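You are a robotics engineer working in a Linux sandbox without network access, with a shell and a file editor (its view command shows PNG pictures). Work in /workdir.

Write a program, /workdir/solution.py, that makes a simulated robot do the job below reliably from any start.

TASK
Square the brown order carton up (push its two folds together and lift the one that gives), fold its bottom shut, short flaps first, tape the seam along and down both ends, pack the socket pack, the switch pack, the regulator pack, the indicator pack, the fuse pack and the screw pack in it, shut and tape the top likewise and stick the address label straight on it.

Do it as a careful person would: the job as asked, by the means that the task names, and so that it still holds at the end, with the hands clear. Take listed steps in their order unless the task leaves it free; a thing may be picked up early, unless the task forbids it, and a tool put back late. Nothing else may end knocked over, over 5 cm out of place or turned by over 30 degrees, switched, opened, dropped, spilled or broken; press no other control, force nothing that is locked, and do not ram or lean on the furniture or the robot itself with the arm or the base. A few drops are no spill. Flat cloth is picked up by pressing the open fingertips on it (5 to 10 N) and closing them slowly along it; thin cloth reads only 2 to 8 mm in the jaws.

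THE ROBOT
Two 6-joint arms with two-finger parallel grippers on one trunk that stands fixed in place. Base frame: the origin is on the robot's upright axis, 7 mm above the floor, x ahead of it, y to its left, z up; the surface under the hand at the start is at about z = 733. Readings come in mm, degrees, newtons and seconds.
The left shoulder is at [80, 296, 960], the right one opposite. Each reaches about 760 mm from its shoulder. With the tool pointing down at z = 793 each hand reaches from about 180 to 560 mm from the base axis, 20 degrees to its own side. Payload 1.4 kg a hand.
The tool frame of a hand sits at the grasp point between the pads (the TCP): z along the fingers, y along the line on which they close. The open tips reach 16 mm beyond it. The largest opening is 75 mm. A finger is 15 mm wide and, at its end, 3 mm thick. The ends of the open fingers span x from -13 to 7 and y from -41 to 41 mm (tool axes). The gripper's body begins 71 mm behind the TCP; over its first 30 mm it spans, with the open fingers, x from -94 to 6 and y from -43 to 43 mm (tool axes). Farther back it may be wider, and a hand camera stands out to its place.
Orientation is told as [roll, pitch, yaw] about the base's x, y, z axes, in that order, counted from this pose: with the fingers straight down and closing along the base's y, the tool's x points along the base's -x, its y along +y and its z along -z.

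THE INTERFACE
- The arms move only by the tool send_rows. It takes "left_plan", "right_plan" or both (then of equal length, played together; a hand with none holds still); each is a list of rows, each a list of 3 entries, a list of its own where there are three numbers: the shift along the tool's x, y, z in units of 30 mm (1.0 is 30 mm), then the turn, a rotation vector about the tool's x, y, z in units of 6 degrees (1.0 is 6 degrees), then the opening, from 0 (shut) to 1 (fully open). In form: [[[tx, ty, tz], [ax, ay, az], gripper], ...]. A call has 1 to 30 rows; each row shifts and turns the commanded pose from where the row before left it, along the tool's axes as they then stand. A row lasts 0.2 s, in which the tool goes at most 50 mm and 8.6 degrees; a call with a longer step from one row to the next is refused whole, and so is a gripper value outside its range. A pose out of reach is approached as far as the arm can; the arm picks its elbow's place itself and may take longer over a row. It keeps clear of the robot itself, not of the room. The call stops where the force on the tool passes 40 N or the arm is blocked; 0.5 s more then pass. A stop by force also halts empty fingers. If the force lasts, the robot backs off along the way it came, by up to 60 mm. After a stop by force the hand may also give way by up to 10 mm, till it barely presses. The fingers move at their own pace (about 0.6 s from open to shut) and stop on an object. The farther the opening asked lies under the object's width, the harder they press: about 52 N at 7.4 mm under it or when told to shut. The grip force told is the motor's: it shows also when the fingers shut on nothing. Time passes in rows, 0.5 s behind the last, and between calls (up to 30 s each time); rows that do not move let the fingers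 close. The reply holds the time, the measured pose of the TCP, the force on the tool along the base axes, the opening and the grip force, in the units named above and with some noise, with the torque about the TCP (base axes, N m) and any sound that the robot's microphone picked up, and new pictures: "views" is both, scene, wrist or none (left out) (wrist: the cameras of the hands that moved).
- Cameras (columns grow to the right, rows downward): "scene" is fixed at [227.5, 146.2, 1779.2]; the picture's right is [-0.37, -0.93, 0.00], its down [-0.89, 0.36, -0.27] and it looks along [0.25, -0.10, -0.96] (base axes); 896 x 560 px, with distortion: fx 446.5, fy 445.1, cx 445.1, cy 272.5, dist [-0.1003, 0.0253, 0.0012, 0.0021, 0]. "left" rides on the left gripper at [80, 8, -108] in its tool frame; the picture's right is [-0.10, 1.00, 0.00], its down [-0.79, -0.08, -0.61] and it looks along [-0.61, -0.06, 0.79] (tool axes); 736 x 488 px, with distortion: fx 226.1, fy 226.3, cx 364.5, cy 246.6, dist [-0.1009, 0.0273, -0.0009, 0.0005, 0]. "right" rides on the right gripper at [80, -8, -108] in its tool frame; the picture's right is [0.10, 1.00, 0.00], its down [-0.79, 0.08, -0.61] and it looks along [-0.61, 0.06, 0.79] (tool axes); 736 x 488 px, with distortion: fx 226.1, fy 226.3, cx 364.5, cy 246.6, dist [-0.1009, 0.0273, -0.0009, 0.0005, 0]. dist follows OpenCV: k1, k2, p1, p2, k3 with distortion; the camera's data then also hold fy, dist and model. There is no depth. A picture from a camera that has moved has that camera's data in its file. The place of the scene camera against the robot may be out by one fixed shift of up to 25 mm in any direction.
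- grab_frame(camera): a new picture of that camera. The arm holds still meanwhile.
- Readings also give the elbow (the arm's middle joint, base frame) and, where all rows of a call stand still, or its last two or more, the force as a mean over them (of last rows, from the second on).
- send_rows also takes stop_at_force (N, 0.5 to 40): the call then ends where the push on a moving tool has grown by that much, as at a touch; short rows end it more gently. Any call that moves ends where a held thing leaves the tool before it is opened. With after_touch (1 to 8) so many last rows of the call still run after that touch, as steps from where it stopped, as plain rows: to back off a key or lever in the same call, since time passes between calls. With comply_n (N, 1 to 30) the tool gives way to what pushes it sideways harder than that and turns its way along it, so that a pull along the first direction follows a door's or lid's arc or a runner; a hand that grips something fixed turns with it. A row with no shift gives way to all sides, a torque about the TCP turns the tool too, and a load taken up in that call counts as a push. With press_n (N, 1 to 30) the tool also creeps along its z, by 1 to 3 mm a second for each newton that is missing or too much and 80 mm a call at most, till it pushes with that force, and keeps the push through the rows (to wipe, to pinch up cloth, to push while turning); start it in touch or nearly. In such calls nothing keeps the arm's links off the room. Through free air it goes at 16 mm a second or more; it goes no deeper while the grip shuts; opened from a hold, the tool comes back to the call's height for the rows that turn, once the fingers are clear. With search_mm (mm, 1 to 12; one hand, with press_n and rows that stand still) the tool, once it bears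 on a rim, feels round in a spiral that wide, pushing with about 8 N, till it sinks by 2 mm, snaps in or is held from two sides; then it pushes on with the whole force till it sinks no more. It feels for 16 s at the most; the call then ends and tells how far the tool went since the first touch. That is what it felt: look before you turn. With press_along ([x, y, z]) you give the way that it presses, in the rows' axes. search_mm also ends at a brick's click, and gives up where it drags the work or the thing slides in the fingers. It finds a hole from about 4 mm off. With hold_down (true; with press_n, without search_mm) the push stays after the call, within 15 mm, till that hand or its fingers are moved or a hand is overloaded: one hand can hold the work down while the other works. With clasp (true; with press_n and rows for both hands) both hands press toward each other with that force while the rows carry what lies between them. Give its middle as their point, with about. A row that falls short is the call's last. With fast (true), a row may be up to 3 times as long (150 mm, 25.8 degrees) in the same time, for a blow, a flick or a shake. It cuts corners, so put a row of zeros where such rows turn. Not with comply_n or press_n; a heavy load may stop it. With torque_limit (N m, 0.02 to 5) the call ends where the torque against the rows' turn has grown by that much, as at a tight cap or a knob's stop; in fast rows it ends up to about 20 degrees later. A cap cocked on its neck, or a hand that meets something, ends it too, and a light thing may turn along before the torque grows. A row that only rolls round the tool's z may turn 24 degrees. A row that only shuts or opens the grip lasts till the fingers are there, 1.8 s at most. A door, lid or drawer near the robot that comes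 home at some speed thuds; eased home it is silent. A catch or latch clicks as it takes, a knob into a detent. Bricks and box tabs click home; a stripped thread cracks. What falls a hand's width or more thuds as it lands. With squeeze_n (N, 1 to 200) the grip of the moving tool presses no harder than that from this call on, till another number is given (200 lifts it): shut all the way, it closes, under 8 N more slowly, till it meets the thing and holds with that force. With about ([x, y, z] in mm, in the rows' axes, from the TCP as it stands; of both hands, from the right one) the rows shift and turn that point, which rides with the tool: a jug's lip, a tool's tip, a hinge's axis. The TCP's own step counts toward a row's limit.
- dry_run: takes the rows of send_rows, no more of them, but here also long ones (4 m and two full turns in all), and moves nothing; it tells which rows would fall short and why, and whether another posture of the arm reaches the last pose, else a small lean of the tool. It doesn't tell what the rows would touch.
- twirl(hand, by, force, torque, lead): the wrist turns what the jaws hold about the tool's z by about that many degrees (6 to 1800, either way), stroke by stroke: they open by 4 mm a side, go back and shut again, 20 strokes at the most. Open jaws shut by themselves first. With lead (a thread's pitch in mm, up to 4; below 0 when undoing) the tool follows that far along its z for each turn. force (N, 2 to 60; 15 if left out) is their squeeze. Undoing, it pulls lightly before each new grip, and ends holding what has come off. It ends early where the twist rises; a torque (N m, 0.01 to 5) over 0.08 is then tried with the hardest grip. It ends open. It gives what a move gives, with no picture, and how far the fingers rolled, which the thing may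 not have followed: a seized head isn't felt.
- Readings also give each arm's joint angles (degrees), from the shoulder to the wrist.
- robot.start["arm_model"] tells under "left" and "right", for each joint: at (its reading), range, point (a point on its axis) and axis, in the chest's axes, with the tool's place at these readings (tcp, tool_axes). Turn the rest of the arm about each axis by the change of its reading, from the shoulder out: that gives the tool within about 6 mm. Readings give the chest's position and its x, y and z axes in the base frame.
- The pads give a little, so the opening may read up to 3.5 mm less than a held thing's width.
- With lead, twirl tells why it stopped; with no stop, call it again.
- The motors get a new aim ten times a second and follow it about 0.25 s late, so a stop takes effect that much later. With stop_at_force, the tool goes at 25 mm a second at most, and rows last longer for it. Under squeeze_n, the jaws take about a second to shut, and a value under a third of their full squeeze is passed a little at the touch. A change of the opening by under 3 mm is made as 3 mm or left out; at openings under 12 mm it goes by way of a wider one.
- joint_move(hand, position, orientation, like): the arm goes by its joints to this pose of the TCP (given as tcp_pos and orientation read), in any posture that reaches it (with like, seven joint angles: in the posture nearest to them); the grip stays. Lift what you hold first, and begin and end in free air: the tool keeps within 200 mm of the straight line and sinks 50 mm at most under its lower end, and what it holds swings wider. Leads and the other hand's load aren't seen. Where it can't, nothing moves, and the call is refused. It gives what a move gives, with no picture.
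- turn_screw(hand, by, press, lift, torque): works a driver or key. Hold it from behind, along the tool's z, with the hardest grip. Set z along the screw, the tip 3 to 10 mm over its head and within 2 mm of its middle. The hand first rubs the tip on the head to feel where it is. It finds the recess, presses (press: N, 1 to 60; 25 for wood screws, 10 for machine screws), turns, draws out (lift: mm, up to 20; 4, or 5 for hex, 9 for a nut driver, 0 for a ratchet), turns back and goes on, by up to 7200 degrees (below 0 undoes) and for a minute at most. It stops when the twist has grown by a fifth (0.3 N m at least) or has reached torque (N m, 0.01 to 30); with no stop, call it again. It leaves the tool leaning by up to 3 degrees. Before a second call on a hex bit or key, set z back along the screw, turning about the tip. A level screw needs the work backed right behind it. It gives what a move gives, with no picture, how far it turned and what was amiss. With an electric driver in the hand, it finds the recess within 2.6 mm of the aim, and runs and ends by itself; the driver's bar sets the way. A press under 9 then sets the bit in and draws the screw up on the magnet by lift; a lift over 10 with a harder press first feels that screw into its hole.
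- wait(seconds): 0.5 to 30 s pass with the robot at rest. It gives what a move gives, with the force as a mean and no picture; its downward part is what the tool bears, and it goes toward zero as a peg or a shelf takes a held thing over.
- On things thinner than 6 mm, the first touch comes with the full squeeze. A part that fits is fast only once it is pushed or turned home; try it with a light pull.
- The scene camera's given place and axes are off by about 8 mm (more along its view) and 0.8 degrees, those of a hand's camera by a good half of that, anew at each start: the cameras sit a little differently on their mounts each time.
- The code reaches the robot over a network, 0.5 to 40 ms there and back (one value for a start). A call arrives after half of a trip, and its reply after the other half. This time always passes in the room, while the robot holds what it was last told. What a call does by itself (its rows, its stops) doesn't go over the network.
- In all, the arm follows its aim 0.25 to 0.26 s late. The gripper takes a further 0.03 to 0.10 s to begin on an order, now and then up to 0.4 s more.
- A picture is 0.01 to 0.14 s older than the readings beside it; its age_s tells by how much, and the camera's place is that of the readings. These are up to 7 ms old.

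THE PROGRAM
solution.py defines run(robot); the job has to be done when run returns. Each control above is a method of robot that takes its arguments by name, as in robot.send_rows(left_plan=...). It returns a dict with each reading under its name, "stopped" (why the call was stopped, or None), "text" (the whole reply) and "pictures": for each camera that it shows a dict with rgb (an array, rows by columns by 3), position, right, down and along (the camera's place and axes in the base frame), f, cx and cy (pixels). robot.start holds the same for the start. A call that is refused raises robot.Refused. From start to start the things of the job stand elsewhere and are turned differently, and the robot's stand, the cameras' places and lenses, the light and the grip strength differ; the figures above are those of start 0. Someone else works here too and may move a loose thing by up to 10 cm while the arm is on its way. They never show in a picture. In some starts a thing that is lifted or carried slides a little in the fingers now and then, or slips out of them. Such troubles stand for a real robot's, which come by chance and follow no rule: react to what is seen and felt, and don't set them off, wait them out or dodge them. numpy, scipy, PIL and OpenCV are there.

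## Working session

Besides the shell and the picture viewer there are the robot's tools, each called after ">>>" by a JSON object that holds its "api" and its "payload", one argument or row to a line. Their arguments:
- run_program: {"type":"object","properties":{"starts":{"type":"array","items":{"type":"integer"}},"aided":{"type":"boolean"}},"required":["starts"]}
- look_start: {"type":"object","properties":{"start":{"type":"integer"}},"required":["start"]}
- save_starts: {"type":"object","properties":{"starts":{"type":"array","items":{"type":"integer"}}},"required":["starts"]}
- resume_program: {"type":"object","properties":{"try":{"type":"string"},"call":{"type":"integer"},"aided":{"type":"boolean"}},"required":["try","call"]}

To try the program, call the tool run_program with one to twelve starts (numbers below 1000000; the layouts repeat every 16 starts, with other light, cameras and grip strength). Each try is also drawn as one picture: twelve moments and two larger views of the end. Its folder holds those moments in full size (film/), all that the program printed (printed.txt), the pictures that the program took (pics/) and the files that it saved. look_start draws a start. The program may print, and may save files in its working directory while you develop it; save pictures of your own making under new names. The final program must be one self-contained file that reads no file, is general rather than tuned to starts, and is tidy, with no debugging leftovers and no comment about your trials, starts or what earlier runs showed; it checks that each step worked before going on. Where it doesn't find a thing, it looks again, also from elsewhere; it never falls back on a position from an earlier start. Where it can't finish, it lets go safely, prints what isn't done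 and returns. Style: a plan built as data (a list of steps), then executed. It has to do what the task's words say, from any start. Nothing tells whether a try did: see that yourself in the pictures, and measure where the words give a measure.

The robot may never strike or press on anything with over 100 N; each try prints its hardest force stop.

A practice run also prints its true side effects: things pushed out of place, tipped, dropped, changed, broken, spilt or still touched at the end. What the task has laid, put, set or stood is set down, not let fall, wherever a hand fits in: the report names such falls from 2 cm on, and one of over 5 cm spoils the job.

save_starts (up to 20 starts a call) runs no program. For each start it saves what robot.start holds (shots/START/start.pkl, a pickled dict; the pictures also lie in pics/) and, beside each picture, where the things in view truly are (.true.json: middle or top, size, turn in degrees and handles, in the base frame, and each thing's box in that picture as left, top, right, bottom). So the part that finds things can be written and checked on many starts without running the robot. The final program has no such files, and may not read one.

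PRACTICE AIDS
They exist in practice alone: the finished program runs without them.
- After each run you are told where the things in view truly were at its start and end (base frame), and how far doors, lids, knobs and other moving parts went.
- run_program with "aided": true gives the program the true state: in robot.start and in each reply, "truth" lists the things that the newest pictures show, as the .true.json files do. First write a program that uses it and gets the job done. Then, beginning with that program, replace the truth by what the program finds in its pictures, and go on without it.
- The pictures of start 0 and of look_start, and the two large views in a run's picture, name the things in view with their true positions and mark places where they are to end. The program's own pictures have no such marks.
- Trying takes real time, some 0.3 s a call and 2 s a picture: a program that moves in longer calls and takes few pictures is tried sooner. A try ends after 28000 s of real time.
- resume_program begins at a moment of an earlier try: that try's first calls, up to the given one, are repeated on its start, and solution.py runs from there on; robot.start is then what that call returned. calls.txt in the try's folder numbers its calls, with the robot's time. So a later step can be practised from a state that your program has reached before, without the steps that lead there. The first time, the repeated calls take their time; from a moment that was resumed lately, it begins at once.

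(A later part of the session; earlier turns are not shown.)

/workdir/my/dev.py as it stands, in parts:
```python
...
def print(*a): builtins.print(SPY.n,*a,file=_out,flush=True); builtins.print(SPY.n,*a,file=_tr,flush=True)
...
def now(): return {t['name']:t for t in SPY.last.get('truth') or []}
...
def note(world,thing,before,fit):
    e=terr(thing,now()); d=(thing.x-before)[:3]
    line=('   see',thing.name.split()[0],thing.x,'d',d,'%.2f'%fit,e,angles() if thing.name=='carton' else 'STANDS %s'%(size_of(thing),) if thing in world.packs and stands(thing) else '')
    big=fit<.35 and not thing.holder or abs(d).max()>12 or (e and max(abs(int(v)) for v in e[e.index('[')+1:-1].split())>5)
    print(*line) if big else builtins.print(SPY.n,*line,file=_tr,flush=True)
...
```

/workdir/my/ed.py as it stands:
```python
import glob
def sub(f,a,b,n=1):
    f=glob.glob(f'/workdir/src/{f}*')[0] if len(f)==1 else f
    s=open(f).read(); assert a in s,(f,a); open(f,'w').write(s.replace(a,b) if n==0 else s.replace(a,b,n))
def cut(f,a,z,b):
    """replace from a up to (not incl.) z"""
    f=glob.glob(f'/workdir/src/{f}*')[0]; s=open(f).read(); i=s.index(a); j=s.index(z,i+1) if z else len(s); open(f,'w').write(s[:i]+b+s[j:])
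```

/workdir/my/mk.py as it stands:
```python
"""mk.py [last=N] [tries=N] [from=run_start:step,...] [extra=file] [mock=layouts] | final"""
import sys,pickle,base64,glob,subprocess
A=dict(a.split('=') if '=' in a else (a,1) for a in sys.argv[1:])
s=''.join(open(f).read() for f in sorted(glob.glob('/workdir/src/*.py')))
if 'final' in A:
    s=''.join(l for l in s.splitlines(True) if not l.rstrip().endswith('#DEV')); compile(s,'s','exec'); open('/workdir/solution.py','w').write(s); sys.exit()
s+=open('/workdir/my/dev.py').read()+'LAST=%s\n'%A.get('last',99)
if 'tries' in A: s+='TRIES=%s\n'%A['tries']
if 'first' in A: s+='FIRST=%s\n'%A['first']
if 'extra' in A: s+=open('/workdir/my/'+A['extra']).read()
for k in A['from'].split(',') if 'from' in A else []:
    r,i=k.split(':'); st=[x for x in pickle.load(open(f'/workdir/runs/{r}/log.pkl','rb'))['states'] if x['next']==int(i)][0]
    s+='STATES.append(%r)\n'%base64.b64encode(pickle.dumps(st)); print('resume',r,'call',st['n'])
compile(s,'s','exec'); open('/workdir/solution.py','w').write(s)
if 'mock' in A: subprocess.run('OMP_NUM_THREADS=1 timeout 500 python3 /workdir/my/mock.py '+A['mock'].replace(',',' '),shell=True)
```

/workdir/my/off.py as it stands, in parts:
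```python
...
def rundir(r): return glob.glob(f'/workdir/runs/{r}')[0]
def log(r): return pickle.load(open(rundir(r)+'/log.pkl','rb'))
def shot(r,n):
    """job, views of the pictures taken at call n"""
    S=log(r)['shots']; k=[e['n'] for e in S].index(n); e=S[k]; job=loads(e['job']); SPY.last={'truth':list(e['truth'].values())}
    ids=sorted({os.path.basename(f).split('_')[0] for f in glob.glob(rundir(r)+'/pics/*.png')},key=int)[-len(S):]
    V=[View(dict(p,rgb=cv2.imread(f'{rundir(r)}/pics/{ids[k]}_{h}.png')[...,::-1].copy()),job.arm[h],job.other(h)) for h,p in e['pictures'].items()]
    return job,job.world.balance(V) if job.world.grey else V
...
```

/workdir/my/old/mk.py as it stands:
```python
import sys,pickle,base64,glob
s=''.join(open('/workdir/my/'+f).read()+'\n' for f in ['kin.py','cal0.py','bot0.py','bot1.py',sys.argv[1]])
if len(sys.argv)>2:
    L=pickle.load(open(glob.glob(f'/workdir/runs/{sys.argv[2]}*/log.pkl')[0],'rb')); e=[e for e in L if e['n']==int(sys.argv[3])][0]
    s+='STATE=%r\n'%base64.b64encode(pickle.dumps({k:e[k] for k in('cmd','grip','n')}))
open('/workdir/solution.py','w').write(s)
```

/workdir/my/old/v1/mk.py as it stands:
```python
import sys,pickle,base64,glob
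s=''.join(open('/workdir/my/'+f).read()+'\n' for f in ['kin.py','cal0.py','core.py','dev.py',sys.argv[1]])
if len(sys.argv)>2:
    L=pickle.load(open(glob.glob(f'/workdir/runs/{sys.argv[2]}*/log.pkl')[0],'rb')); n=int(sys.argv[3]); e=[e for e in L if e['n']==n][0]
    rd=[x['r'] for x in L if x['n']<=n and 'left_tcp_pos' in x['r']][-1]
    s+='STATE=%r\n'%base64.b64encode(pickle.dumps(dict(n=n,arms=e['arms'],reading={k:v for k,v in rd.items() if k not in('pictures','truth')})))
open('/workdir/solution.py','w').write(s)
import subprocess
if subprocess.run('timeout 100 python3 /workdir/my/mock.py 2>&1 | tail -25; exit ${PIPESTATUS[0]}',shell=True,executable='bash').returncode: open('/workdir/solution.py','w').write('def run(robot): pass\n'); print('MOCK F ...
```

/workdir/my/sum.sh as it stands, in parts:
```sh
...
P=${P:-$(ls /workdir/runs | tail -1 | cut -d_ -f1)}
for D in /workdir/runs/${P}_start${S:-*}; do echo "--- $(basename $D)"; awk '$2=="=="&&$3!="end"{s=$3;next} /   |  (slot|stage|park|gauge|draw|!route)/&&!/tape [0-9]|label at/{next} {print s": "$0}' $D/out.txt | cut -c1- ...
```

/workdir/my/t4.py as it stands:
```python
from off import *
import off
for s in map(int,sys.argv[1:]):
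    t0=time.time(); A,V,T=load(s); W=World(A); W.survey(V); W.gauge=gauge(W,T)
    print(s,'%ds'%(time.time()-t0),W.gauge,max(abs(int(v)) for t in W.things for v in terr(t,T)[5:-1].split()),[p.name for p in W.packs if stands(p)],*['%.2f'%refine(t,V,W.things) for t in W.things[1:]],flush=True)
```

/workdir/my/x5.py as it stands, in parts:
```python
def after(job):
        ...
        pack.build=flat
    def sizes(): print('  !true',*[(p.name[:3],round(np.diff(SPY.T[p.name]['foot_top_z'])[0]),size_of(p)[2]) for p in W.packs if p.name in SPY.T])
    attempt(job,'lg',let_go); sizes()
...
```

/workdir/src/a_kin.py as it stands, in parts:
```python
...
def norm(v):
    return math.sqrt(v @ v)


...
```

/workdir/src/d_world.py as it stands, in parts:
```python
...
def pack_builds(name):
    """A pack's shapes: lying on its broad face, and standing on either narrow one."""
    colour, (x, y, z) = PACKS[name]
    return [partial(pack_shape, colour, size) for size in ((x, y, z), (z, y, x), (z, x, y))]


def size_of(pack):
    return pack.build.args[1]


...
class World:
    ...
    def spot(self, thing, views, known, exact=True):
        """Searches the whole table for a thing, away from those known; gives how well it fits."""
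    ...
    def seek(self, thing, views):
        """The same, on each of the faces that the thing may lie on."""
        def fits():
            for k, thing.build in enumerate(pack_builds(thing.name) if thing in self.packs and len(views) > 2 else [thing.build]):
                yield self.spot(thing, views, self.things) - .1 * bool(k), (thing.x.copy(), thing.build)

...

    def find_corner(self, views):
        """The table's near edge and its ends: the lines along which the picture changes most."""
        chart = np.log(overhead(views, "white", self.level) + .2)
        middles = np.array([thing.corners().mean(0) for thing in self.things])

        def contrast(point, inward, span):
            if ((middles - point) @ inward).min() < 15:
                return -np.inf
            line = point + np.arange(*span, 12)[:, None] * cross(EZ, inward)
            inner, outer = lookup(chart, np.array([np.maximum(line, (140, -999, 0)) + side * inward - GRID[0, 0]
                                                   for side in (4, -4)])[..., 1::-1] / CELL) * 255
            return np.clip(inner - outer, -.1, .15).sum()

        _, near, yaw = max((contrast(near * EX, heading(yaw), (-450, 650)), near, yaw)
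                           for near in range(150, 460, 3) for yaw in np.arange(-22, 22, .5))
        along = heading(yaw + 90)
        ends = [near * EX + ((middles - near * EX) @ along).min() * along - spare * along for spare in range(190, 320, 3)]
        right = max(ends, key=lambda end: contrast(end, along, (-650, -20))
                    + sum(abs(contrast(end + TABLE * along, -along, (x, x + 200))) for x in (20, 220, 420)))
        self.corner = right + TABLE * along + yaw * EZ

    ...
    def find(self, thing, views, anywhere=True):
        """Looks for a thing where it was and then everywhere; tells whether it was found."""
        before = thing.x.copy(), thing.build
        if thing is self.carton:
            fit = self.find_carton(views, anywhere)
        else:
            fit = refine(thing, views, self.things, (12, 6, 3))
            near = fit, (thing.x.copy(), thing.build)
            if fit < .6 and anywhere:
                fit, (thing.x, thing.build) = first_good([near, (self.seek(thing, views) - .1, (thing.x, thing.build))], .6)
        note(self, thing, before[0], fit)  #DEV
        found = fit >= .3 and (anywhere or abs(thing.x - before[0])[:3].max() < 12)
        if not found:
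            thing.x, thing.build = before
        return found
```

>>> {"api": "run_program", "payload": {
  "starts": [0,3,7,9,13,2],
  "aided": true
}}

```text
start 0: the program ran to its end; ended at 492 s after 228 calls; force stops 0; side effects: none; picture: runs/084_start0/film.png
truly, at the start (base frame, mm): brown order carton middle [371.0, 14.0, 735.0], turned -99.0 degrees; socket pack middle [683.0, 281.0, 755.0], turned 1.0 degrees; brown order carton inside top [325.0, 21.0, 811.0], turned -99.0 degrees; switch pack middle [332.0, 279.0, 755.0], turned -162.0 degrees; regulator pack middle [335.0, 189.0, 754.0], turned -93.0 degrees; indicator pack middle [407.0, 377.0, 747.0], turned -108.0 degrees; fuse pack middle [540.0, 165.0, 749.0], turned 12.0 degrees; screw pack middle [500.0, 303.0, 748.0], turned -99.0 degrees; address label middle [388.0, -503.0, 808.0], turned -93.0 degrees; brown order carton back bottom flap middle [258.0, -120.0, 744.0], turned to 0.0 degrees (shut 90.0, open 0.0); brown order carton front bottom flap middle [281.0, 28.0, 735.0], turned to 0.0 degrees (shut 90.0, open 0.0); brown order carton back wall middle [348.0, -134.0, 744.0], turned to 178.0 degrees (shut 90.0, open 0.0); brown order carton left bottom flap middle [290.0, 62.0, 741.0], turned to 0.0 degrees (shut 90.0, open 0.0); brown order carton left wall middle [376.0, 48.0, 741.0], turned to 2.0 degrees (shut 90.0, open 0.0); brown order carton back top flap middle [438.0, -149.0, 744.0], turned to 0.0 degrees (shut 90.0, open 0.0); brown order carton front top flap middle [461.0, -1.0, 735.0], turned to 0.0 degrees (shut 90.0, open 0.0)
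truly, at the end (base frame, mm): brown order carton middle [425.0, 75.0, 735.0], turned -88.0 degrees; socket pack middle [376.0, 502.0, 755.0], turned 31.0 degrees; brown order carton inside top [378.0, 74.0, 811.0], turned -88.0 degrees; switch pack middle [313.0, 574.0, 755.0], turned -132.0 degrees; regulator pack middle [515.0, 526.0, 754.0], turned 26.0 degrees; indicator pack middle [421.0, 586.0, 747.0], turned 129.0 degrees; fuse pack middle [453.0, 425.0, 749.0], turned -72.0 degrees; screw pack middle [360.0, 399.0, 748.0], turned -72.0 degrees; address label middle [388.0, -503.0, 808.0], turned -93.0 degrees
truly, parts that move: brown order carton back bottom flap turns from 90 (shut) to 0 (open) degrees: 0 at the start, 0 to 0 on the way, 0 at the end; brown order carton front bottom flap turns from 90 (shut) to 0 (open) degrees: 0 at the start, 0 to 0 on the way, 0 at the end; brown order carton back wall turns from 90 (shut) to 0 (open) degrees: 178 at the start, 178 to 178 on the way, 178 at the end; brown order carton left bottom flap turns from 90 (shut) to 0 (open) degrees: 0 at the start, 0 to 0 on the way, 0 at the end; brown order carton left wall turns from 90 (shut) to 0 (open) degrees: 2 at the start, 2 to 2 on the way, 2 at the end; brown order carton back top flap turns from 90 (shut) to 0 (open) degrees: 0 at the start, 0 to 0 on the way, 0 at the end; brown order carton front top flap turns from 90 (shut) to 0 (open) degrees: 0 at the start, 0 to 0 on the way, 0 at the end; brown order carton left top flap turns from 90 (shut) to 0 (open) degrees: 0 at the start, 0 to 0 on the way, 0 at the end

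start 3: the program ran to its end; ended at 419 s after 186 calls; force stops 0; side effects: none; picture: runs/084_start3/film.png
truly, at the start (base frame, mm): brown order carton middle [412.0, 3.0, 742.0], turned -114.0 degrees; socket pack middle [319.0, 279.0, 762.0], turned 144.0 degrees; brown order carton inside top [369.0, 22.0, 818.0], turned -114.0 degrees; switch pack middle [273.0, 141.0, 762.0], turned 161.0 degrees; regulator pack middle [410.0, 268.0, 761.0], turned -109.0 degrees; indicator pack middle [453.0, 406.0, 754.0], turned -92.0 degrees; fuse pack middle [268.0, 378.0, 756.0], turned 94.0 degrees; screw pack middle [555.0, 176.0, 755.0], turned -34.0 degrees; address label middle [388.0, -479.0, 815.0], turned -94.0 degrees; brown order carton back wall middle [351.0, -134.0, 751.0], turned to 178.0 degrees (shut 90.0, open 0.0); brown order carton back bottom flap middle [268.0, -97.0, 751.0], turned to 0.0 degrees (shut 90.0, open 0.0); brown order carton front bottom flap middle [329.0, 40.0, 742.0], turned to 0.0 degrees (shut 90.0, open 0.0); brown order carton back top flap middle [435.0, -171.0, 751.0], turned to 0.0 degrees (shut 90.0, open 0.0); brown order carton left bottom flap middle [346.0, 70.0, 748.0], turned to 0.0 degrees (shut 90.0, open 0.0); brown order carton left wall middle [426.0, 35.0, 748.0], turned to 2.0 degrees (shut 90.0, open 0.0); brown order carton front top flap middle [496.0, -34.0, 742.0], turned to 0.0 degrees (shut 90.0, open 0.0)
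truly, at the end (base frame, mm): brown order carton middle [426.0, 72.0, 742.0], turned -90.0 degrees; socket pack middle [553.0, 426.0, 762.0], turned 105.0 degrees; brown order carton inside top [379.0, 72.0, 818.0], turned -90.0 degrees; switch pack middle [498.0, 583.0, 771.0], turned 48.0 degrees; regulator pack middle [449.0, 496.0, 761.0], turned 117.0 degrees; indicator pack middle [453.0, 406.0, 754.0], turned -92.0 degrees; fuse pack middle [390.0, 563.0, 756.0], turned -51.0 degrees; screw pack middle [290.0, 580.0, 755.0], turned -39.0 degrees; address label middle [388.0, -479.0, 815.0], turned -94.0 degrees; label feeder middle [413.0, -481.0, 777.0], turned -94.0 degrees
truly, parts that move: brown order carton back wall turns from 90 (shut) to 0 (open) degrees: 178 at the start, 178 to 178 on the way, 178 at the end; brown order carton back bottom flap turns from 90 (shut) to 0 (open) degrees: 0 at the start, 0 to 0 on the way, 0 at the end; brown order carton front bottom flap turns from 90 (shut) to 0 (open) degrees: 0 at the start, 0 to 0 on the way, 0 at the end; brown order carton back top flap turns from 90 (shut) to 0 (open) degrees: 0 at the start, 0 to 0 on the way, 0 at the end; brown order carton left bottom flap turns from 90 (shut) to 0 (open) degrees: 0 at the start, 0 to 0 on the way, 0 at the end; brown order carton left wall turns from 90 (shut) to 0 (open) degrees: 2 at the start, 2 to 2 on the way, 2 at the end; brown order carton front top flap turns from 90 (shut) to 0 (open) degrees: 0 at the start, 0 to 0 on the way, 0 at the end; brown order carton left top flap turns from 90 (shut) to 0 (open) degrees: 0 at the start, 0 to 0 on the way, 0 at the end

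start 7: the program ran to its end; ended at 581 s after 267 calls; force stops 0; side effects: none; picture: runs/084_start7/film.png
truly, at the start (base frame, mm): brown order carton middle [314.0, 146.0, 734.0], turned -55.0 degrees; socket pack middle [158.0, 512.0, 754.0], turned -73.0 degrees; brown order carton inside top [276.0, 119.0, 811.0], turned -55.0 degrees; switch pack middle [406.0, 405.0, 754.0], turned -135.0 degrees; regulator pack middle [310.0, 585.0, 753.0], turned 178.0 degrees; indicator pack middle [225.0, 329.0, 746.0], turned -134.0 degrees; fuse pack middle [532.0, 191.0, 748.0], turned 92.0 degrees; screw pack middle [502.0, 482.0, 747.0], turned 4.0 degrees; address label middle [589.0, -313.0, 808.0], turned -112.0 degrees; brown order carton back bottom flap middle [327.0, -29.0, 743.0], turned to 0.0 degrees (shut 90.0, open 0.0); brown order carton front bottom flap middle [240.0, 93.0, 734.0], turned to 0.0 degrees (shut 90.0, open 0.0); brown order carton left bottom flap middle [222.0, 124.0, 741.0], turned to 0.0 degrees (shut 90.0, open 0.0); brown order carton back wall middle [401.0, 24.0, 743.0], turned to 178.0 degrees (shut 90.0, open 0.0); brown order carton left wall middle [294.0, 175.0, 741.0], turned to 2.0 degrees (shut 90.0, open 0.0); brown order carton left top flap middle [365.0, 225.0, 741.0], turned to 0.0 degrees (shut 90.0, open 0.0); brown order carton front top flap middle [389.0, 199.0, 734.0], turned to 0.0 degrees (shut 90.0, open 0.0)
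truly, at the end (base frame, mm): brown order carton middle [420.0, 104.0, 734.0], turned -85.0 degrees; socket pack middle [158.0, 512.0, 754.0], turned -73.0 degrees; brown order carton inside top [373.0, 100.0, 811.0], turned -85.0 degrees; switch pack middle [419.0, 625.0, 754.0], turned 42.0 degrees; regulator pack middle [310.0, 585.0, 753.0], turned 178.0 degrees; indicator pack middle [339.0, 722.0, 746.0], turned 147.0 degrees; fuse pack middle [445.0, 447.0, 748.0], turned -69.0 degrees; screw pack middle [253.0, 732.0, 747.0], turned -24.0 degrees; address label middle [589.0, -313.0, 808.0], turned -112.0 degrees
truly, parts that move: brown order carton back bottom flap turns from 90 (shut) to 0 (open) degrees: 0 at the start, 0 to 0.2 on the way, 0.2 at the end; brown order carton front bottom flap turns from 90 (shut) to 0 (open) degrees: 0 at the start, 0 to 0 on the way, 0 at the end; brown order carton left bottom flap turns from 90 (shut) to 0 (open) degrees: 0 at the start, 0 to 0 on the way, 0 at the end; brown order carton back wall turns from 90 (shut) to 0 (open) degrees: 178 at the start, 178 to 178 on the way, 178 at the end; brown order carton left wall turns from 90 (shut) to 0 (open) degrees: 2 at the start, 2 to 2 on the way, 2 at the end; brown order carton left top flap turns from 90 (shut) to 0 (open) degrees: 0 at the start, 0 to 0 on the way, 0 at the end; brown order carton front top flap turns from 90 (shut) to 0 (open) degrees: 0 at the start, 0 to 0 on the way, 0 at the end; brown order carton back top flap turns from 90 (shut) to 0 (open) degrees: 0 at the start, 0 to 0 on the way, 0 at the end

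start 9: the program ran to its end; ended at 476 s after 222 calls; force stops 0; side effects: socket pack was let fall 2 cm into its place; picture: runs/084_start9/film.png
truly, at the start (base frame, mm): brown order carton middle [393.0, 2.0, 735.0], turned -93.0 degrees; socket pack middle [305.0, 208.0, 755.0], turned -88.0 degrees; brown order carton inside top [346.0, 5.0, 811.0], turned -93.0 degrees; switch pack middle [317.0, 401.0, 755.0], turned 124.0 degrees; regulator pack middle [598.0, 79.0, 754.0], turned 57.0 degrees; indicator pack middle [490.0, 281.0, 747.0], turned 145.0 degrees; fuse pack middle [420.0, 174.0, 749.0], turned -61.0 degrees; screw pack middle [608.0, 161.0, 748.0], turned -24.0 degrees; address label middle [438.0, -506.0, 808.0], turned -93.0 degrees; brown order carton left bottom flap middle [308.0, 42.0, 741.0], turned to 0.0 degrees (shut 90.0, open 0.0); brown order carton left wall middle [395.0, 37.0, 741.0], turned to 2.0 degrees (shut 90.0, open 0.0); brown order carton back bottom flap middle [293.0, -142.0, 744.0], turned to 0.0 degrees (shut 90.0, open 0.0); brown order carton front bottom flap middle [302.0, 7.0, 735.0], turned to 0.0 degrees (shut 90.0, open 0.0); brown order carton left top flap middle [482.0, 32.0, 741.0], turned to 0.0 degrees (shut 90.0, open 0.0); brown order carton back wall middle [384.0, -148.0, 744.0], turned to 178.0 degrees (shut 90.0, open 0.0); brown order carton front top flap middle [484.0, -3.0, 735.0], turned to 0.0 degrees (shut 90.0, open 0.0)
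truly, at the end (base frame, mm): brown order carton middle [422.0, 75.0, 735.0], turned -88.0 degrees; socket pack middle [336.0, 417.0, 758.0], turned 33.0 degrees; brown order carton inside top [375.0, 74.0, 811.0], turned -88.0 degrees; switch pack middle [312.0, 560.0, 758.0], turned 82.0 degrees; regulator pack middle [451.0, 459.0, 754.0], turned 27.0 degrees; indicator pack middle [581.0, 302.0, 747.0], turned -90.0 degrees; fuse pack middle [513.0, 529.0, 749.0], turned -63.0 degrees; screw pack middle [411.0, 537.0, 748.0], turned -56.0 degrees; address label middle [438.0, -506.0, 808.0], turned -93.0 degrees
truly, parts that move: brown order carton left bottom flap turns from 90 (shut) to 0 (open) degrees: 0 at the start, 0 to 0 on the way, 0 at the end; brown order carton left wall turns from 90 (shut) to 0 (open) degrees: 2 at the start, 2 to 2 on the way, 2 at the end; brown order carton back bottom flap turns from 90 (shut) to 0 (open) degrees: 0 at the start, 0 to 0 on the way, 0 at the end; brown order carton front bottom flap turns from 90 (shut) to 0 (open) degrees: 0 at the start, 0 to 0 on the way, 0 at the end; brown order carton left top flap turns from 90 (shut) to 0 (open) degrees: 0 at the start, 0 to 0 on the way, 0 at the end; brown order carton back wall turns from 90 (shut) to 0 (open) degrees: 178 at the start, 178 to 178 on the way, 178 at the end; brown order carton front top flap turns from 90 (shut) to 0 (open) degrees: 0 at the start, 0 to 0 on the way, 0 at the end; brown order carton back top flap turns from 90 (shut) to 0 (open) degrees: 0 at the start, 0 to 0 on the way, 0 at the end

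start 13: the program ran to its end; ended at 451 s after 207 calls; force stops 0; side effects: none; picture: runs/084_start13/film.png
truly, at the start (base frame, mm): brown order carton middle [488.0, 120.0, 746.0], turned -68.0 degrees; socket pack middle [436.0, 344.0, 766.0], turned -138.0 degrees; brown order carton inside top [445.0, 102.0, 823.0], turned -68.0 degrees; switch pack middle [364.0, 438.0, 766.0], turned -46.0 degrees; regulator pack middle [443.0, 534.0, 765.0], turned 169.0 degrees; indicator pack middle [466.0, 441.0, 758.0], turned -59.0 degrees; fuse pack middle [709.0, 97.0, 760.0], turned 106.0 degrees; screw pack middle [559.0, 454.0, 759.0], turned 176.0 degrees; address label middle [536.0, -347.0, 819.0], turned -81.0 degrees; brown order carton front bottom flap middle [404.0, 86.0, 746.0], turned to 0.0 degrees (shut 90.0, open 0.0); brown order carton left bottom flap middle [394.0, 120.0, 752.0], turned to 0.0 degrees (shut 90.0, open 0.0); brown order carton back bottom flap middle [459.0, -53.0, 755.0], turned to 0.0 degrees (shut 90.0, open 0.0); brown order carton left wall middle [475.0, 152.0, 752.0], turned to 2.0 degrees (shut 90.0, open 0.0); brown order carton back wall middle [544.0, -20.0, 755.0], turned to 178.0 degrees (shut 90.0, open 0.0); red tape gun middle [555.0, -188.0, 773.0], turned 2.0 degrees; brown order carton left top flap middle [557.0, 185.0, 752.0], turned to 0.0 degrees (shut 90.0, open 0.0)
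truly, at the end (base frame, mm): brown order carton middle [437.0, 83.0, 746.0], turned -88.0 degrees; socket pack middle [410.0, 649.0, 766.0], turned 134.0 degrees; brown order carton inside top [390.0, 81.0, 823.0], turned -88.0 degrees; switch pack middle [568.0, 405.0, 769.0], turned -62.0 degrees; regulator pack middle [443.0, 534.0, 765.0], turned 169.0 degrees; indicator pack middle [466.0, 441.0, 758.0], turned -59.0 degrees; fuse pack middle [341.0, 528.0, 760.0], turned -141.0 degrees; screw pack middle [318.0, 693.0, 759.0], turned -123.0 degrees; address label middle [536.0, -347.0, 819.0], turned -81.0 degrees
truly, parts that move: brown order carton front bottom flap turns from 90 (shut) to 0 (open) degrees: 0 at the start, 0 to 0 on the way, 0 at the end; brown order carton left bottom flap turns from 90 (shut) to 0 (open) degrees: 0 at the start, 0 to 0 on the way, 0 at the end; brown order carton back bottom flap turns from 90 (shut) to 0 (open) degrees: 0 at the start, 0 to 0 on the way, 0 at the end; brown order carton left wall turns from 90 (shut) to 0 (open) degrees: 2 at the start, 2 to 2 on the way, 2 at the end; brown order carton back wall turns from 90 (shut) to 0 (open) degrees: 178 at the start, 178 to 178 on the way, 178 at the end; brown order carton left top flap turns from 90 (shut) to 0 (open) degrees: 0 at the start, 0 to 0 on the way, 0 at the end; brown order carton front top flap turns from 90 (shut) to 0 (open) degrees: 0 at the start, 0 to 0 on the way, 0 at the end; brown order carton right bottom flap turns from 90 (shut) to 0 (open) degrees: -0 at the start, -0 to -0 on the way, 0 at the end

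start 2: the program ran to its end; ended at 490 s after 232 calls; force stops 0; side effects: none; picture: runs/084_start2/film.png
truly, at the start (base frame, mm): brown order carton middle [424.0, 123.0, 752.0], turned -97.0 degrees; socket pack middle [487.0, 476.0, 772.0], turned 13.0 degrees; brown order carton inside top [378.0, 129.0, 828.0], turned -97.0 degrees; switch pack middle [324.0, 330.0, 772.0], turned -52.0 degrees; regulator pack middle [586.0, 477.0, 771.0], turned 158.0 degrees; indicator pack middle [660.0, 334.0, 764.0], turned 102.0 degrees; fuse pack middle [452.0, 341.0, 766.0], turned -84.0 degrees; screw pack middle [613.0, 162.0, 765.0], turned -1.0 degrees; address label middle [439.0, -387.0, 825.0], turned -97.0 degrees; brown order carton back bottom flap middle [316.0, -15.0, 761.0], turned to 0.0 degrees (shut 90.0, open 0.0); brown order carton back wall middle [407.0, -26.0, 761.0], turned to 178.0 degrees (shut 90.0, open 0.0); brown order carton front bottom flap middle [334.0, 134.0, 752.0], turned to 0.0 degrees (shut 90.0, open 0.0); brown order carton left bottom flap middle [342.0, 168.0, 758.0], turned to 0.0 degrees (shut 90.0, open 0.0); brown order carton back top flap middle [497.0, -37.0, 761.0], turned to 0.0 degrees (shut 90.0, open 0.0); brown order carton left wall middle [429.0, 158.0, 758.0], turned to 2.0 degrees (shut 90.0, open 0.0); red tape gun middle [386.0, -230.0, 779.0], turned -7.0 degrees
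truly, at the end (base frame, mm): brown order carton middle [426.0, 92.0, 752.0], turned -91.0 degrees; socket pack middle [425.0, 667.0, 781.0], turned -120.0 degrees; brown order carton inside top [379.0, 93.0, 828.0], turned -91.0 degrees; switch pack middle [324.0, 330.0, 772.0], turned -52.0 degrees; regulator pack middle [566.0, 404.0, 775.0], turned 32.0 degrees; indicator pack middle [660.0, 334.0, 764.0], turned 102.0 degrees; fuse pack middle [487.0, 575.0, 766.0], turned -57.0 degrees; screw pack middle [350.0, 623.0, 765.0], turned -132.0 degrees; address label middle [439.0, -387.0, 825.0], turned -97.0 degrees; label feeder middle [464.0, -390.0, 787.0], turned -97.0 degrees
truly, parts that move: brown order carton back bottom flap turns from 90 (shut) to 0 (open) degrees: 0 at the start, 0 to 0 on the way, 0 at the end; brown order carton back wall turns from 90 (shut) to 0 (open) degrees: 178 at the start, 178 to 178 on the way, 178 at the end; brown order carton front bottom flap turns from 90 (shut) to 0 (open) degrees: 0 at the start, 0 to 0 on the way, 0 at the end; brown order carton left bottom flap turns from 90 (shut) to 0 (open) degrees: 0 at the start, 0 to 0 on the way, 0 at the end; brown order carton back top flap turns from 90 (shut) to 0 (open) degrees: 0 at the start, 0 to 0 on the way, 0 at the end; brown order carton left wall turns from 90 (shut) to 0 (open) degrees: 2 at the start, 2 to 2 on the way, 2 at the end; brown order carton left top flap turns from 90 (shut) to 0 (open) degrees: 0 at the start, 0 to 0 on the way, 0 at the end; brown order carton front top flap turns from 90 (shut) to 0 (open) degrees: 0 at the start, 0 to 0 on the way, 0 at the end
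```

```bash
cd /workdir/runs && for d in 084*; do echo "-- $d"; grep -E "!stood|!could|!true|!lay|gather|lg:|STANDS" $d/trace.txt | sed -E 's/ +/ /g' | cut -c1-125; done
```

```text
-- 084_start0
130 !stood screw pack (30, 55, 40)
151 !stood switch pack (44, 50, 62)
172 !stood fuse pack (32, 60, 48)
184 see switch [569 410 28] d [-3 -1 1] 0.64 err [0 0 -89] STANDS (44, 50, 62)
184 see fuse [474 436 31] d [-3 -1 -2] 0.58 err [0 1 -28] STANDS (32, 60, 48)
184 see screw [581 300 15] d [-3 -2 -0] 0.58 err [-0 -0 88] STANDS (30, 55, 40)
184 !true ('soc', 44, 44) ('swi', 62, 62) ('reg', 42, 42) ('ind', 28, 28) ('fus', 48, 48) ('scr', 40, 40)
184 !lay down fuse pack [474 436 31] (32, 60, 48)
186 see fuse [474 435 34] d [1 -1 2] 0.59 err [1 1 -26] STANDS (32, 60, 48)
195 !lay down switch pack [569 410 28] (44, 50, 62)
197 see switch [571 410 27] d [2 0 -0] 0.68 err [2 1 -89] STANDS (44, 50, 62)
206 !lay down screw pack [581 300 15] (30, 55, 40)
208 see screw [583 298 15] d [2 -2 0] 0.60 err [2 -2 88] STANDS (30, 55, 40)
228 !true ('soc', 44, 44) ('swi', 44, 44) ('reg', 42, 42) ('ind', 28, 28) ('fus', 32, 32) ('scr', 30, 30)
-- 084_start13
110 !stood screw pack (30, 40, 55)
122 !stood switch pack (44, 62, 50)
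143 !stood fuse pack (32, 48, 60)
155 see fuse [544 489 -53] d [-2 3 1] 0.59 err [-0 1 -90] STANDS (32, 48, 60)
155 see screw [579 303 -75] d [-2 3 -0] 0.56 err [-1 1 90] STANDS (30, 40, 55)
155 !true ('soc', 44, 44) ('swi', 50, 44) ('reg', 42, 42) ('ind', 28, 28) ('fus', 60, 60) ('scr', 55, 55)
157 see screw [577 311 -77] d [-1 8 -2] 0.12 err [-2 9 88] STANDS (30, 40, 55)
159 see screw [578 302 -75] d [-1 -1 -0] 0.71 err [-2 -0 89] STANDS (30, 40, 55)
169 !lay down screw pack [581 301 -0] (30, 40, 55)
171 see screw [575 302 3] d [-6 2 3] 0.30 err [-1 -0 -88] STANDS (30, 40, 55)
173 see screw [575 301 -0] d [-6 0 -0] 0.71 err [-0 -2 89] STANDS (30, 40, 55)
184 !lay down fuse pack [544 489 -53] (32, 48, 60)
186 see fuse [546 486 -54] d [1 -3 -1] 0.68 err [1 -2 89] STANDS (32, 48, 60)
207 !true ('soc', 44, 44) ('swi', 50, 44) ('reg', 42, 42) ('ind', 28, 28) ('fus', 32, 32) ('scr', 30, 30)
-- 084_start2
108 !stood socket pack (44, 50, 62)
128 !stood regulator pack (42, 60, 50)
148 !stood screw pack (30, 40, 55)
160 see screw [579 298 15] d [-4 -0 -0] 0.52 err [-2 -0 90] STANDS (30, 40, 55)
160 !true ('soc', 62, 44) ('swi', 44, 44) ('reg', 50, 42) ('ind', 28, 28) ('fus', 32, 32) ('scr', 55, 55)
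160 !lay down screw pack [579 298 15] (30, 40, 55)
162 see screw [584 297 15] d [5 -2 0] 0.51 err [3 -2 -90] STANDS (30, 40, 55)
176 gather: the jaws closed to 41 mm on the regulator pack
192 gather: the jaws closed to 41 mm on the regulator pack
208 gather: the jaws closed to 41 mm on the regulator pack
232 !true ('soc', 62, 44) ('swi', 44, 44) ('reg', 50, 42) ('ind', 28, 28) ('fus', 32, 32) ('scr', 30, 30)
-- 084_start3
109 !stood screw pack (30, 55, 40)
130 !stood switch pack (44, 50, 62)
140 !stood fuse pack (32, 60, 48)
152 see fuse [397 576 -31] d [-2 1 5] 0.48 err [-0 0 61] STANDS (32, 60, 48)
152 see screw [577 299 15] d [-2 -3 -0] 0.56 err [1 -1 -88] STANDS (30, 55, 40)
152 !true ('soc', 44, 44) ('swi', 62, 44) ('reg', 42, 42) ('ind', 28, 28) ('fus', 48, 48) ('scr', 40, 40)
152 !lay down fuse pack [397 576 -31] (32, 60, 48)
154 see fuse [397 576 -34] d [0 0 -3] 0.56 err [0 1 57] STANDS (32, 60, 48)
163 !lay down screw pack [577 299 15] (30, 55, 40)
165 see screw [577 298 15] d [-0 -1 -0] 0.60 err [0 -2 -89] STANDS (30, 55, 40)
186 !true ('soc', 44, 44) ('swi', 62, 44) ('reg', 42, 42) ('ind', 28, 28) ('fus', 32, 32) ('scr', 30, 30)
-- 084_start7
99 !stood screw pack (30, 55, 40)
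120 !stood switch pack (44, 50, 62)
141 !stood fuse pack (32, 60, 48)
153 see screw [554 462 33] d [-1 -0 0] 0.62 err [-1 0 -78] STANDS (30, 55, 40)
153 !true ('soc', 44, 44) ('swi', 62, 44) ('reg', 42, 42) ('ind', 28, 28) ('fus', 48, 32) ('scr', 40, 40)
153 !lay down screw pack [554 462 33] (30, 55, 40)
155 see screw [555 462 34] d [1 0 1] 0.60 err [-1 0 -77] STANDS (30, 55, 40)
183 gather: the jaws closed to 44 mm on the switch pack
195 see fuse [528 498 -68] d [-7 16 1] 0.54 err [-0 2 46] STANDS (32, 60, 48)
197 see fuse [529 496 -68] d [1 -1 -1] 0.57 err [1 1 46] STANDS (32, 60, 48)
205 !lay down fuse pack [555 460 18] (32, 60, 48)
207 see fuse [556 460 18] d [1 -0 -0] 0.71 err [4 -1 -79] STANDS (32, 60, 48)
223 gather: the jaws closed to 43 mm on the switch pack
235 see switch [522 559 33] d [-3 -5 87] 0.60 err [-1 1 -88] STANDS (44, 50, 62)
237 see switch [524 560 31] d [2 1 -2] 0.69 err [0 1 -90] STANDS (44, 50, 62)
245 !lay down switch pack [510 561 30] (44, 50, 62)
247 see switch [506 558 31] d [-5 -2 1] 0.61 err [0 1 -89] STANDS (44, 50, 62)
267 !true ('soc', 44, 44) ('swi', 44, 44) ('reg', 42, 42) ('ind', 28, 28) ('fus', 32, 32) ('scr', 30, 30)
-- 084_start9
112 !stood switch pack (44, 62, 50)
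133 !stood indicator pack (28, 48, 60)
151 !could not stand socket pack the socket pack does not come down
168 see socket [338 416 -61] d [-3 6 2] 0.65 err [0 1 86] STANDS (44, 62, 50)
168 see indicator [631 375 -24] d [48 76 -38] 0.48 err [1 2 89] STANDS (28, 48, 60)
180 see indicator [630 374 -24] d [-0 -0 -1] 0.77 err [1 1 88] STANDS (28, 48, 60)
180 !true ('soc', 50, 44) ('swi', 50, 44) ('reg', 42, 42) ('ind', 60, 60) ('fus', 32, 32) ('scr', 30, 30)
182 see indicator [630 374 -22] d [-1 0 3] 0.70 err [0 1 -90] STANDS (28, 48, 60)
190 !lay down indicator pack [583 300 -0] (28, 48, 60)
192 see indicator [584 301 2] d [0 1 2] 0.70 err [3 1 -89] STANDS (28, 48, 60)
222 !true ('soc', 50, 44) ('swi', 50, 44) ('reg', 42, 42) ('ind', 28, 28) ('fus', 32, 32) ('scr', 30, 30)
```

```bash
cd /workdir/my && cat > s12.py <<'E'
from off import *
for r in sys.argv[1:]:
    ns=[int(l.split()[0]) for l in open(rundir(r)+'/out.txt') if '!true' in l]; allns=[e['n'] for e in log(r)['shots']]
    for n in ns:
        k=allns.index(n); job,_=shot(r,n); W=job.world; V=[]; T={}
        for m in allns[k-3:k+1]: V+=shot(r,m)[1]; T.update(now())
        out=[]
        for p in W.packs:
            h=round(np.diff(T[p.name]['foot_top_z'])[0]); F=[]; keep=None
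            for b in pack_builds(p.name):
                p.build=b; f=W.spot(p,V,W.things); ok=size_of(p)[2]==h; F.append('%d%s'%(100*f,'*'*ok))
                if ok: keep=p.x.copy(),b
            p.x,p.build=keep; out.append(p.name[:3]+' '+'/'.join(F))
        print(r[4:],n,*out,sep=' | ',flush=True)
E
(OMP_NUM_THREADS=1 timeout 500 python3 s12.py 084_start0 084_start2 084_start3 > /tmp/a.txt 2>&1 &  OMP_NUM_THREADS=1 timeout 500 python3 s12.py 084_start7 084_start9 084_start13 > /tmp/b.txt 2>&1; wait); cat /tmp/a.txt /tmp/b.txt
```

```text
start0 | 184 | soc 77*/72/69 | swi 48/38/84* | reg 75*/71/54 | ind 74*/45/42 | fus 43/77*/42 | scr 53/78*/36
start0 | 228 | soc 83*/74/65 | swi 76*/64/47 | reg 77*/73/54 | ind 75*/46/42 | fus 76*/49/53 | scr 74*/45/35
start2 | 160 | soc 69/76/82* | swi 84*/70/39 | reg 71/82*/50 | ind 81*/31/33 | fus 76*/44/45 | scr 27/35/71*
start2 | 232 | soc 68/76/81* | swi 83*/68/46 | reg 71/83*/44 | ind 86*/36/40 | fus 76*/45/46 | scr 78*/43/33
start3 | 152 | soc 83*/65/56 | swi 64/70/80* | reg 72*/64/58 | ind 76*/52/49 | fus 42/67*/54 | scr 48/75*/32
start3 | 186 | soc 81*/59/54 | swi 62/63/71* | reg 74*/64/57 | ind 79*/52/50 | fus 72*/49/42 | scr 82*/50/28
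start7 | 153 | soc 67*/65/43 | swi 61/45/82* | reg 74*/71/70 | ind 75*/39/29 | fus 61/75*/46 | scr 58/81*/45
start7 | 267 | soc 68*/65/43 | swi 79*/74/53 | reg 76*/71/70 | ind 77*/40/29 | fus 71*/47/50 | scr 76*/54/45
start9 | 180 | soc 69/73*/47 | swi 72/79*/54 | reg 73*/73/56 | ind 32/59/77* | fus 73*/42/48 | scr 79*/51/33
start9 | 222 | soc 68/74*/45 | swi 74/80*/56 | reg 74*/74/60 | ind 73*/35/38 | fus 75*/43/49 | scr 81*/52/32
start13 | 155 | soc 83*/78/60 | swi 62/83*/68 | reg 73*/57/66 | ind 77*/43/50 | fus 29/56/78* | scr 21/40/75*
start13 | 207 | soc 80*/76/58 | swi 65/84*/67 | reg 74*/56/70 | ind 77*/45/51 | fus 75*/52/52 | scr 79*/50/32
```

```bash
cd /workdir/my && python3 - <<'E'
from ed import *
cut('d','''        def fits():''','''    def find_corner''','''        fits, builds = [], pack_builds(thing.name) if thing in self.packs and len(views) > 2 else [thing.build]
        for k, build in enumerate(builds):
            thing.build = build
            fits.append((self.spot(thing, views, self.things) - .04 * bool(k), k, list(thing.x)))
        fit, k, thing.x[:] = max(fits)
        thing.build = builds[k]
        return fit

''')
cut('d','''            near = fit, (thing.x.copy()''','''        note(self''','''            if anywhere and (fit < .6 or thing in self.packs and len(views) > 2):
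                near = thing.x.copy(), thing.build
                anew = self.seek(thing, views) - .1 * (norm((thing.x - near[0])[:2]) > 30)
                if anew < fit:
                    thing.x, thing.build = near
                fit = max(fit, anew)
''')
E
(OMP_NUM_THREADS=1 timeout 560 python3 t4.py 0 1 2 3 4 5 6 7 > /tmp/a.txt 2>&1 &  OMP_NUM_THREADS=1 timeout 560 python3 t4.py 8 9 10 11 12 13 14 15 > /tmp/b.txt 2>&1; wait); cat /tmp/a.txt /tmp/b.txt
```

```text
0 37s [-3 3 0 -0] 2 [] 0.69 0.83 0.88 0.70 0.82 0.86 0.85 0.87
1 37s [-4 1 0 2] 1 [] 0.66 0.68 0.88 0.84 0.83 0.85 0.85 0.79
2 34s [-2 2 0 1] 1 [] 0.65 0.83 0.85 0.81 0.82 0.88 0.85 0.87
3 33s [-2 2 0 2] 3 [] 0.68 0.83 0.86 0.80 0.86 0.79 0.73 0.89
4 33s [-5 1 -0 5] 1 [] 0.72 0.78 0.79 0.56 0.80 0.80 0.69 0.65
5 38s [-2 4 0 0] 2 [] 0.68 0.80 0.82 0.76 0.74 0.80 0.76 0.77
6 36s [-4 -1 0 0] 2 [] 0.61 0.74 0.81 0.82 0.80 0.78 0.79 0.74
7 37s [-3 1 0 4] 3 [] 0.66 0.82 0.82 0.78 0.67 0.81 0.80 0.81
8 36s [-3 -2 0 2] 2 [] 0.69 0.80 0.89 0.81 0.78 0.82 0.82 0.87
9 37s [-4 5 1 3] 3 [] 0.64 0.84 0.84 0.78 0.83 0.86 0.82 0.83
10 36s [-2 0 0 2] 2 [] 0.72 0.77 0.86 0.87 0.84 0.82 0.86 0.77
11 38s [-4 0 -0 2] 2 [] 0.72 0.82 0.82 0.47 0.80 0.81 0.72 0.75
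12 37s [-1 -3 -0 2] 4 [] 0.70 0.76 0.80 0.67 0.71 0.71 0.74 0.76
13 38s [-3 3 0 1] 2 [] 0.66 0.83 0.85 0.72 0.71 0.63 0.79 0.79
14 36s [-3 1 0 -0] 2 [] 0.68 0.79 0.87 0.69 0.82 0.78 0.80 0.78
15 38s [-6 -3 -0 3] 5 [] 0.66 0.87 0.86 0.86 0.79 0.81 0.82 0.74
```

```bash
cd /workdir/my && python3 mk.py tries=4 mock=1,5 2>&1 | cut -c1-120 | grep -v high
```

```text
--- layout 1
1   park [522 -398 228]
4   draw regulator pack [668 73 -62]
4   draw screw pack [683 -22 55]
15   !near r4-carton -15 r7-carton -14 r9-carton -14
15   slot [47, 32, 27, 4, 4, 4] 20 [38 43 89 41 103 -52]
15   !near l20-carton -4
16   slot [55, 38, 7, 7, 0, 0] 26 [35 36 101 22 84 -56]
16   !near l17-carton 0
17   slot [46, 29, 19, 3, -2, -7] 19 [36 51 75 62 84 -54]
17   !near l20-carton -7
18   slot [65, 11, 11, 2, -3, -8] 31 [31 45 91 37 57 -53]
18   !near l20-carton -8
19   slot [49, 19, 17, 10, 10, 10] 21 [38 39 88 41 98 -53]
20   slot [51, 19, 15, 10, 10, 10] 22 [37 45 78 61 85 -53]
23   !route right -4 (0, 3, 11, 1) [23, 67] [182 -203 1135]
end == end t1231 real 25
--- layout 5
1   park [376 -300 276]
6   !limit left [-0 56 68 89 11 -94] [454 153 883]
9   !route right 0 (0, 3, 9, 1) [32, 66] [186 -196 1138]
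15   slot [50, 32, 27, 4, 4, 4] 21 [39 40 93 37 101 -49]
15   !near l20-carton -4
16   slot [57, 38, 7, 7, 0, 0] 27 [36 33 105 18 82 -53]
16   !near l17-carton 0
17   slot [49, 29, 19, 3, -2, -7] 21 [37 47 80 57 81 -52]
17   !near l20-carton -7
18   slot [65, 11, 11, 2, -3, -8] 32 [32 41 95 31 55 -50]
18   !near l20-carton -8
19   slot [53, 19, 17, 10, 10, 10] 23 [39 36 92 37 97 -50]
20   slot [54, 19, 15, 10, 10, 10] 24 [38 41 82 56 83 -50]
23   !route right -2 (0, 3, 12, 1) [32, 67] [186 -196 1138]
end == end t1198 real 26
```

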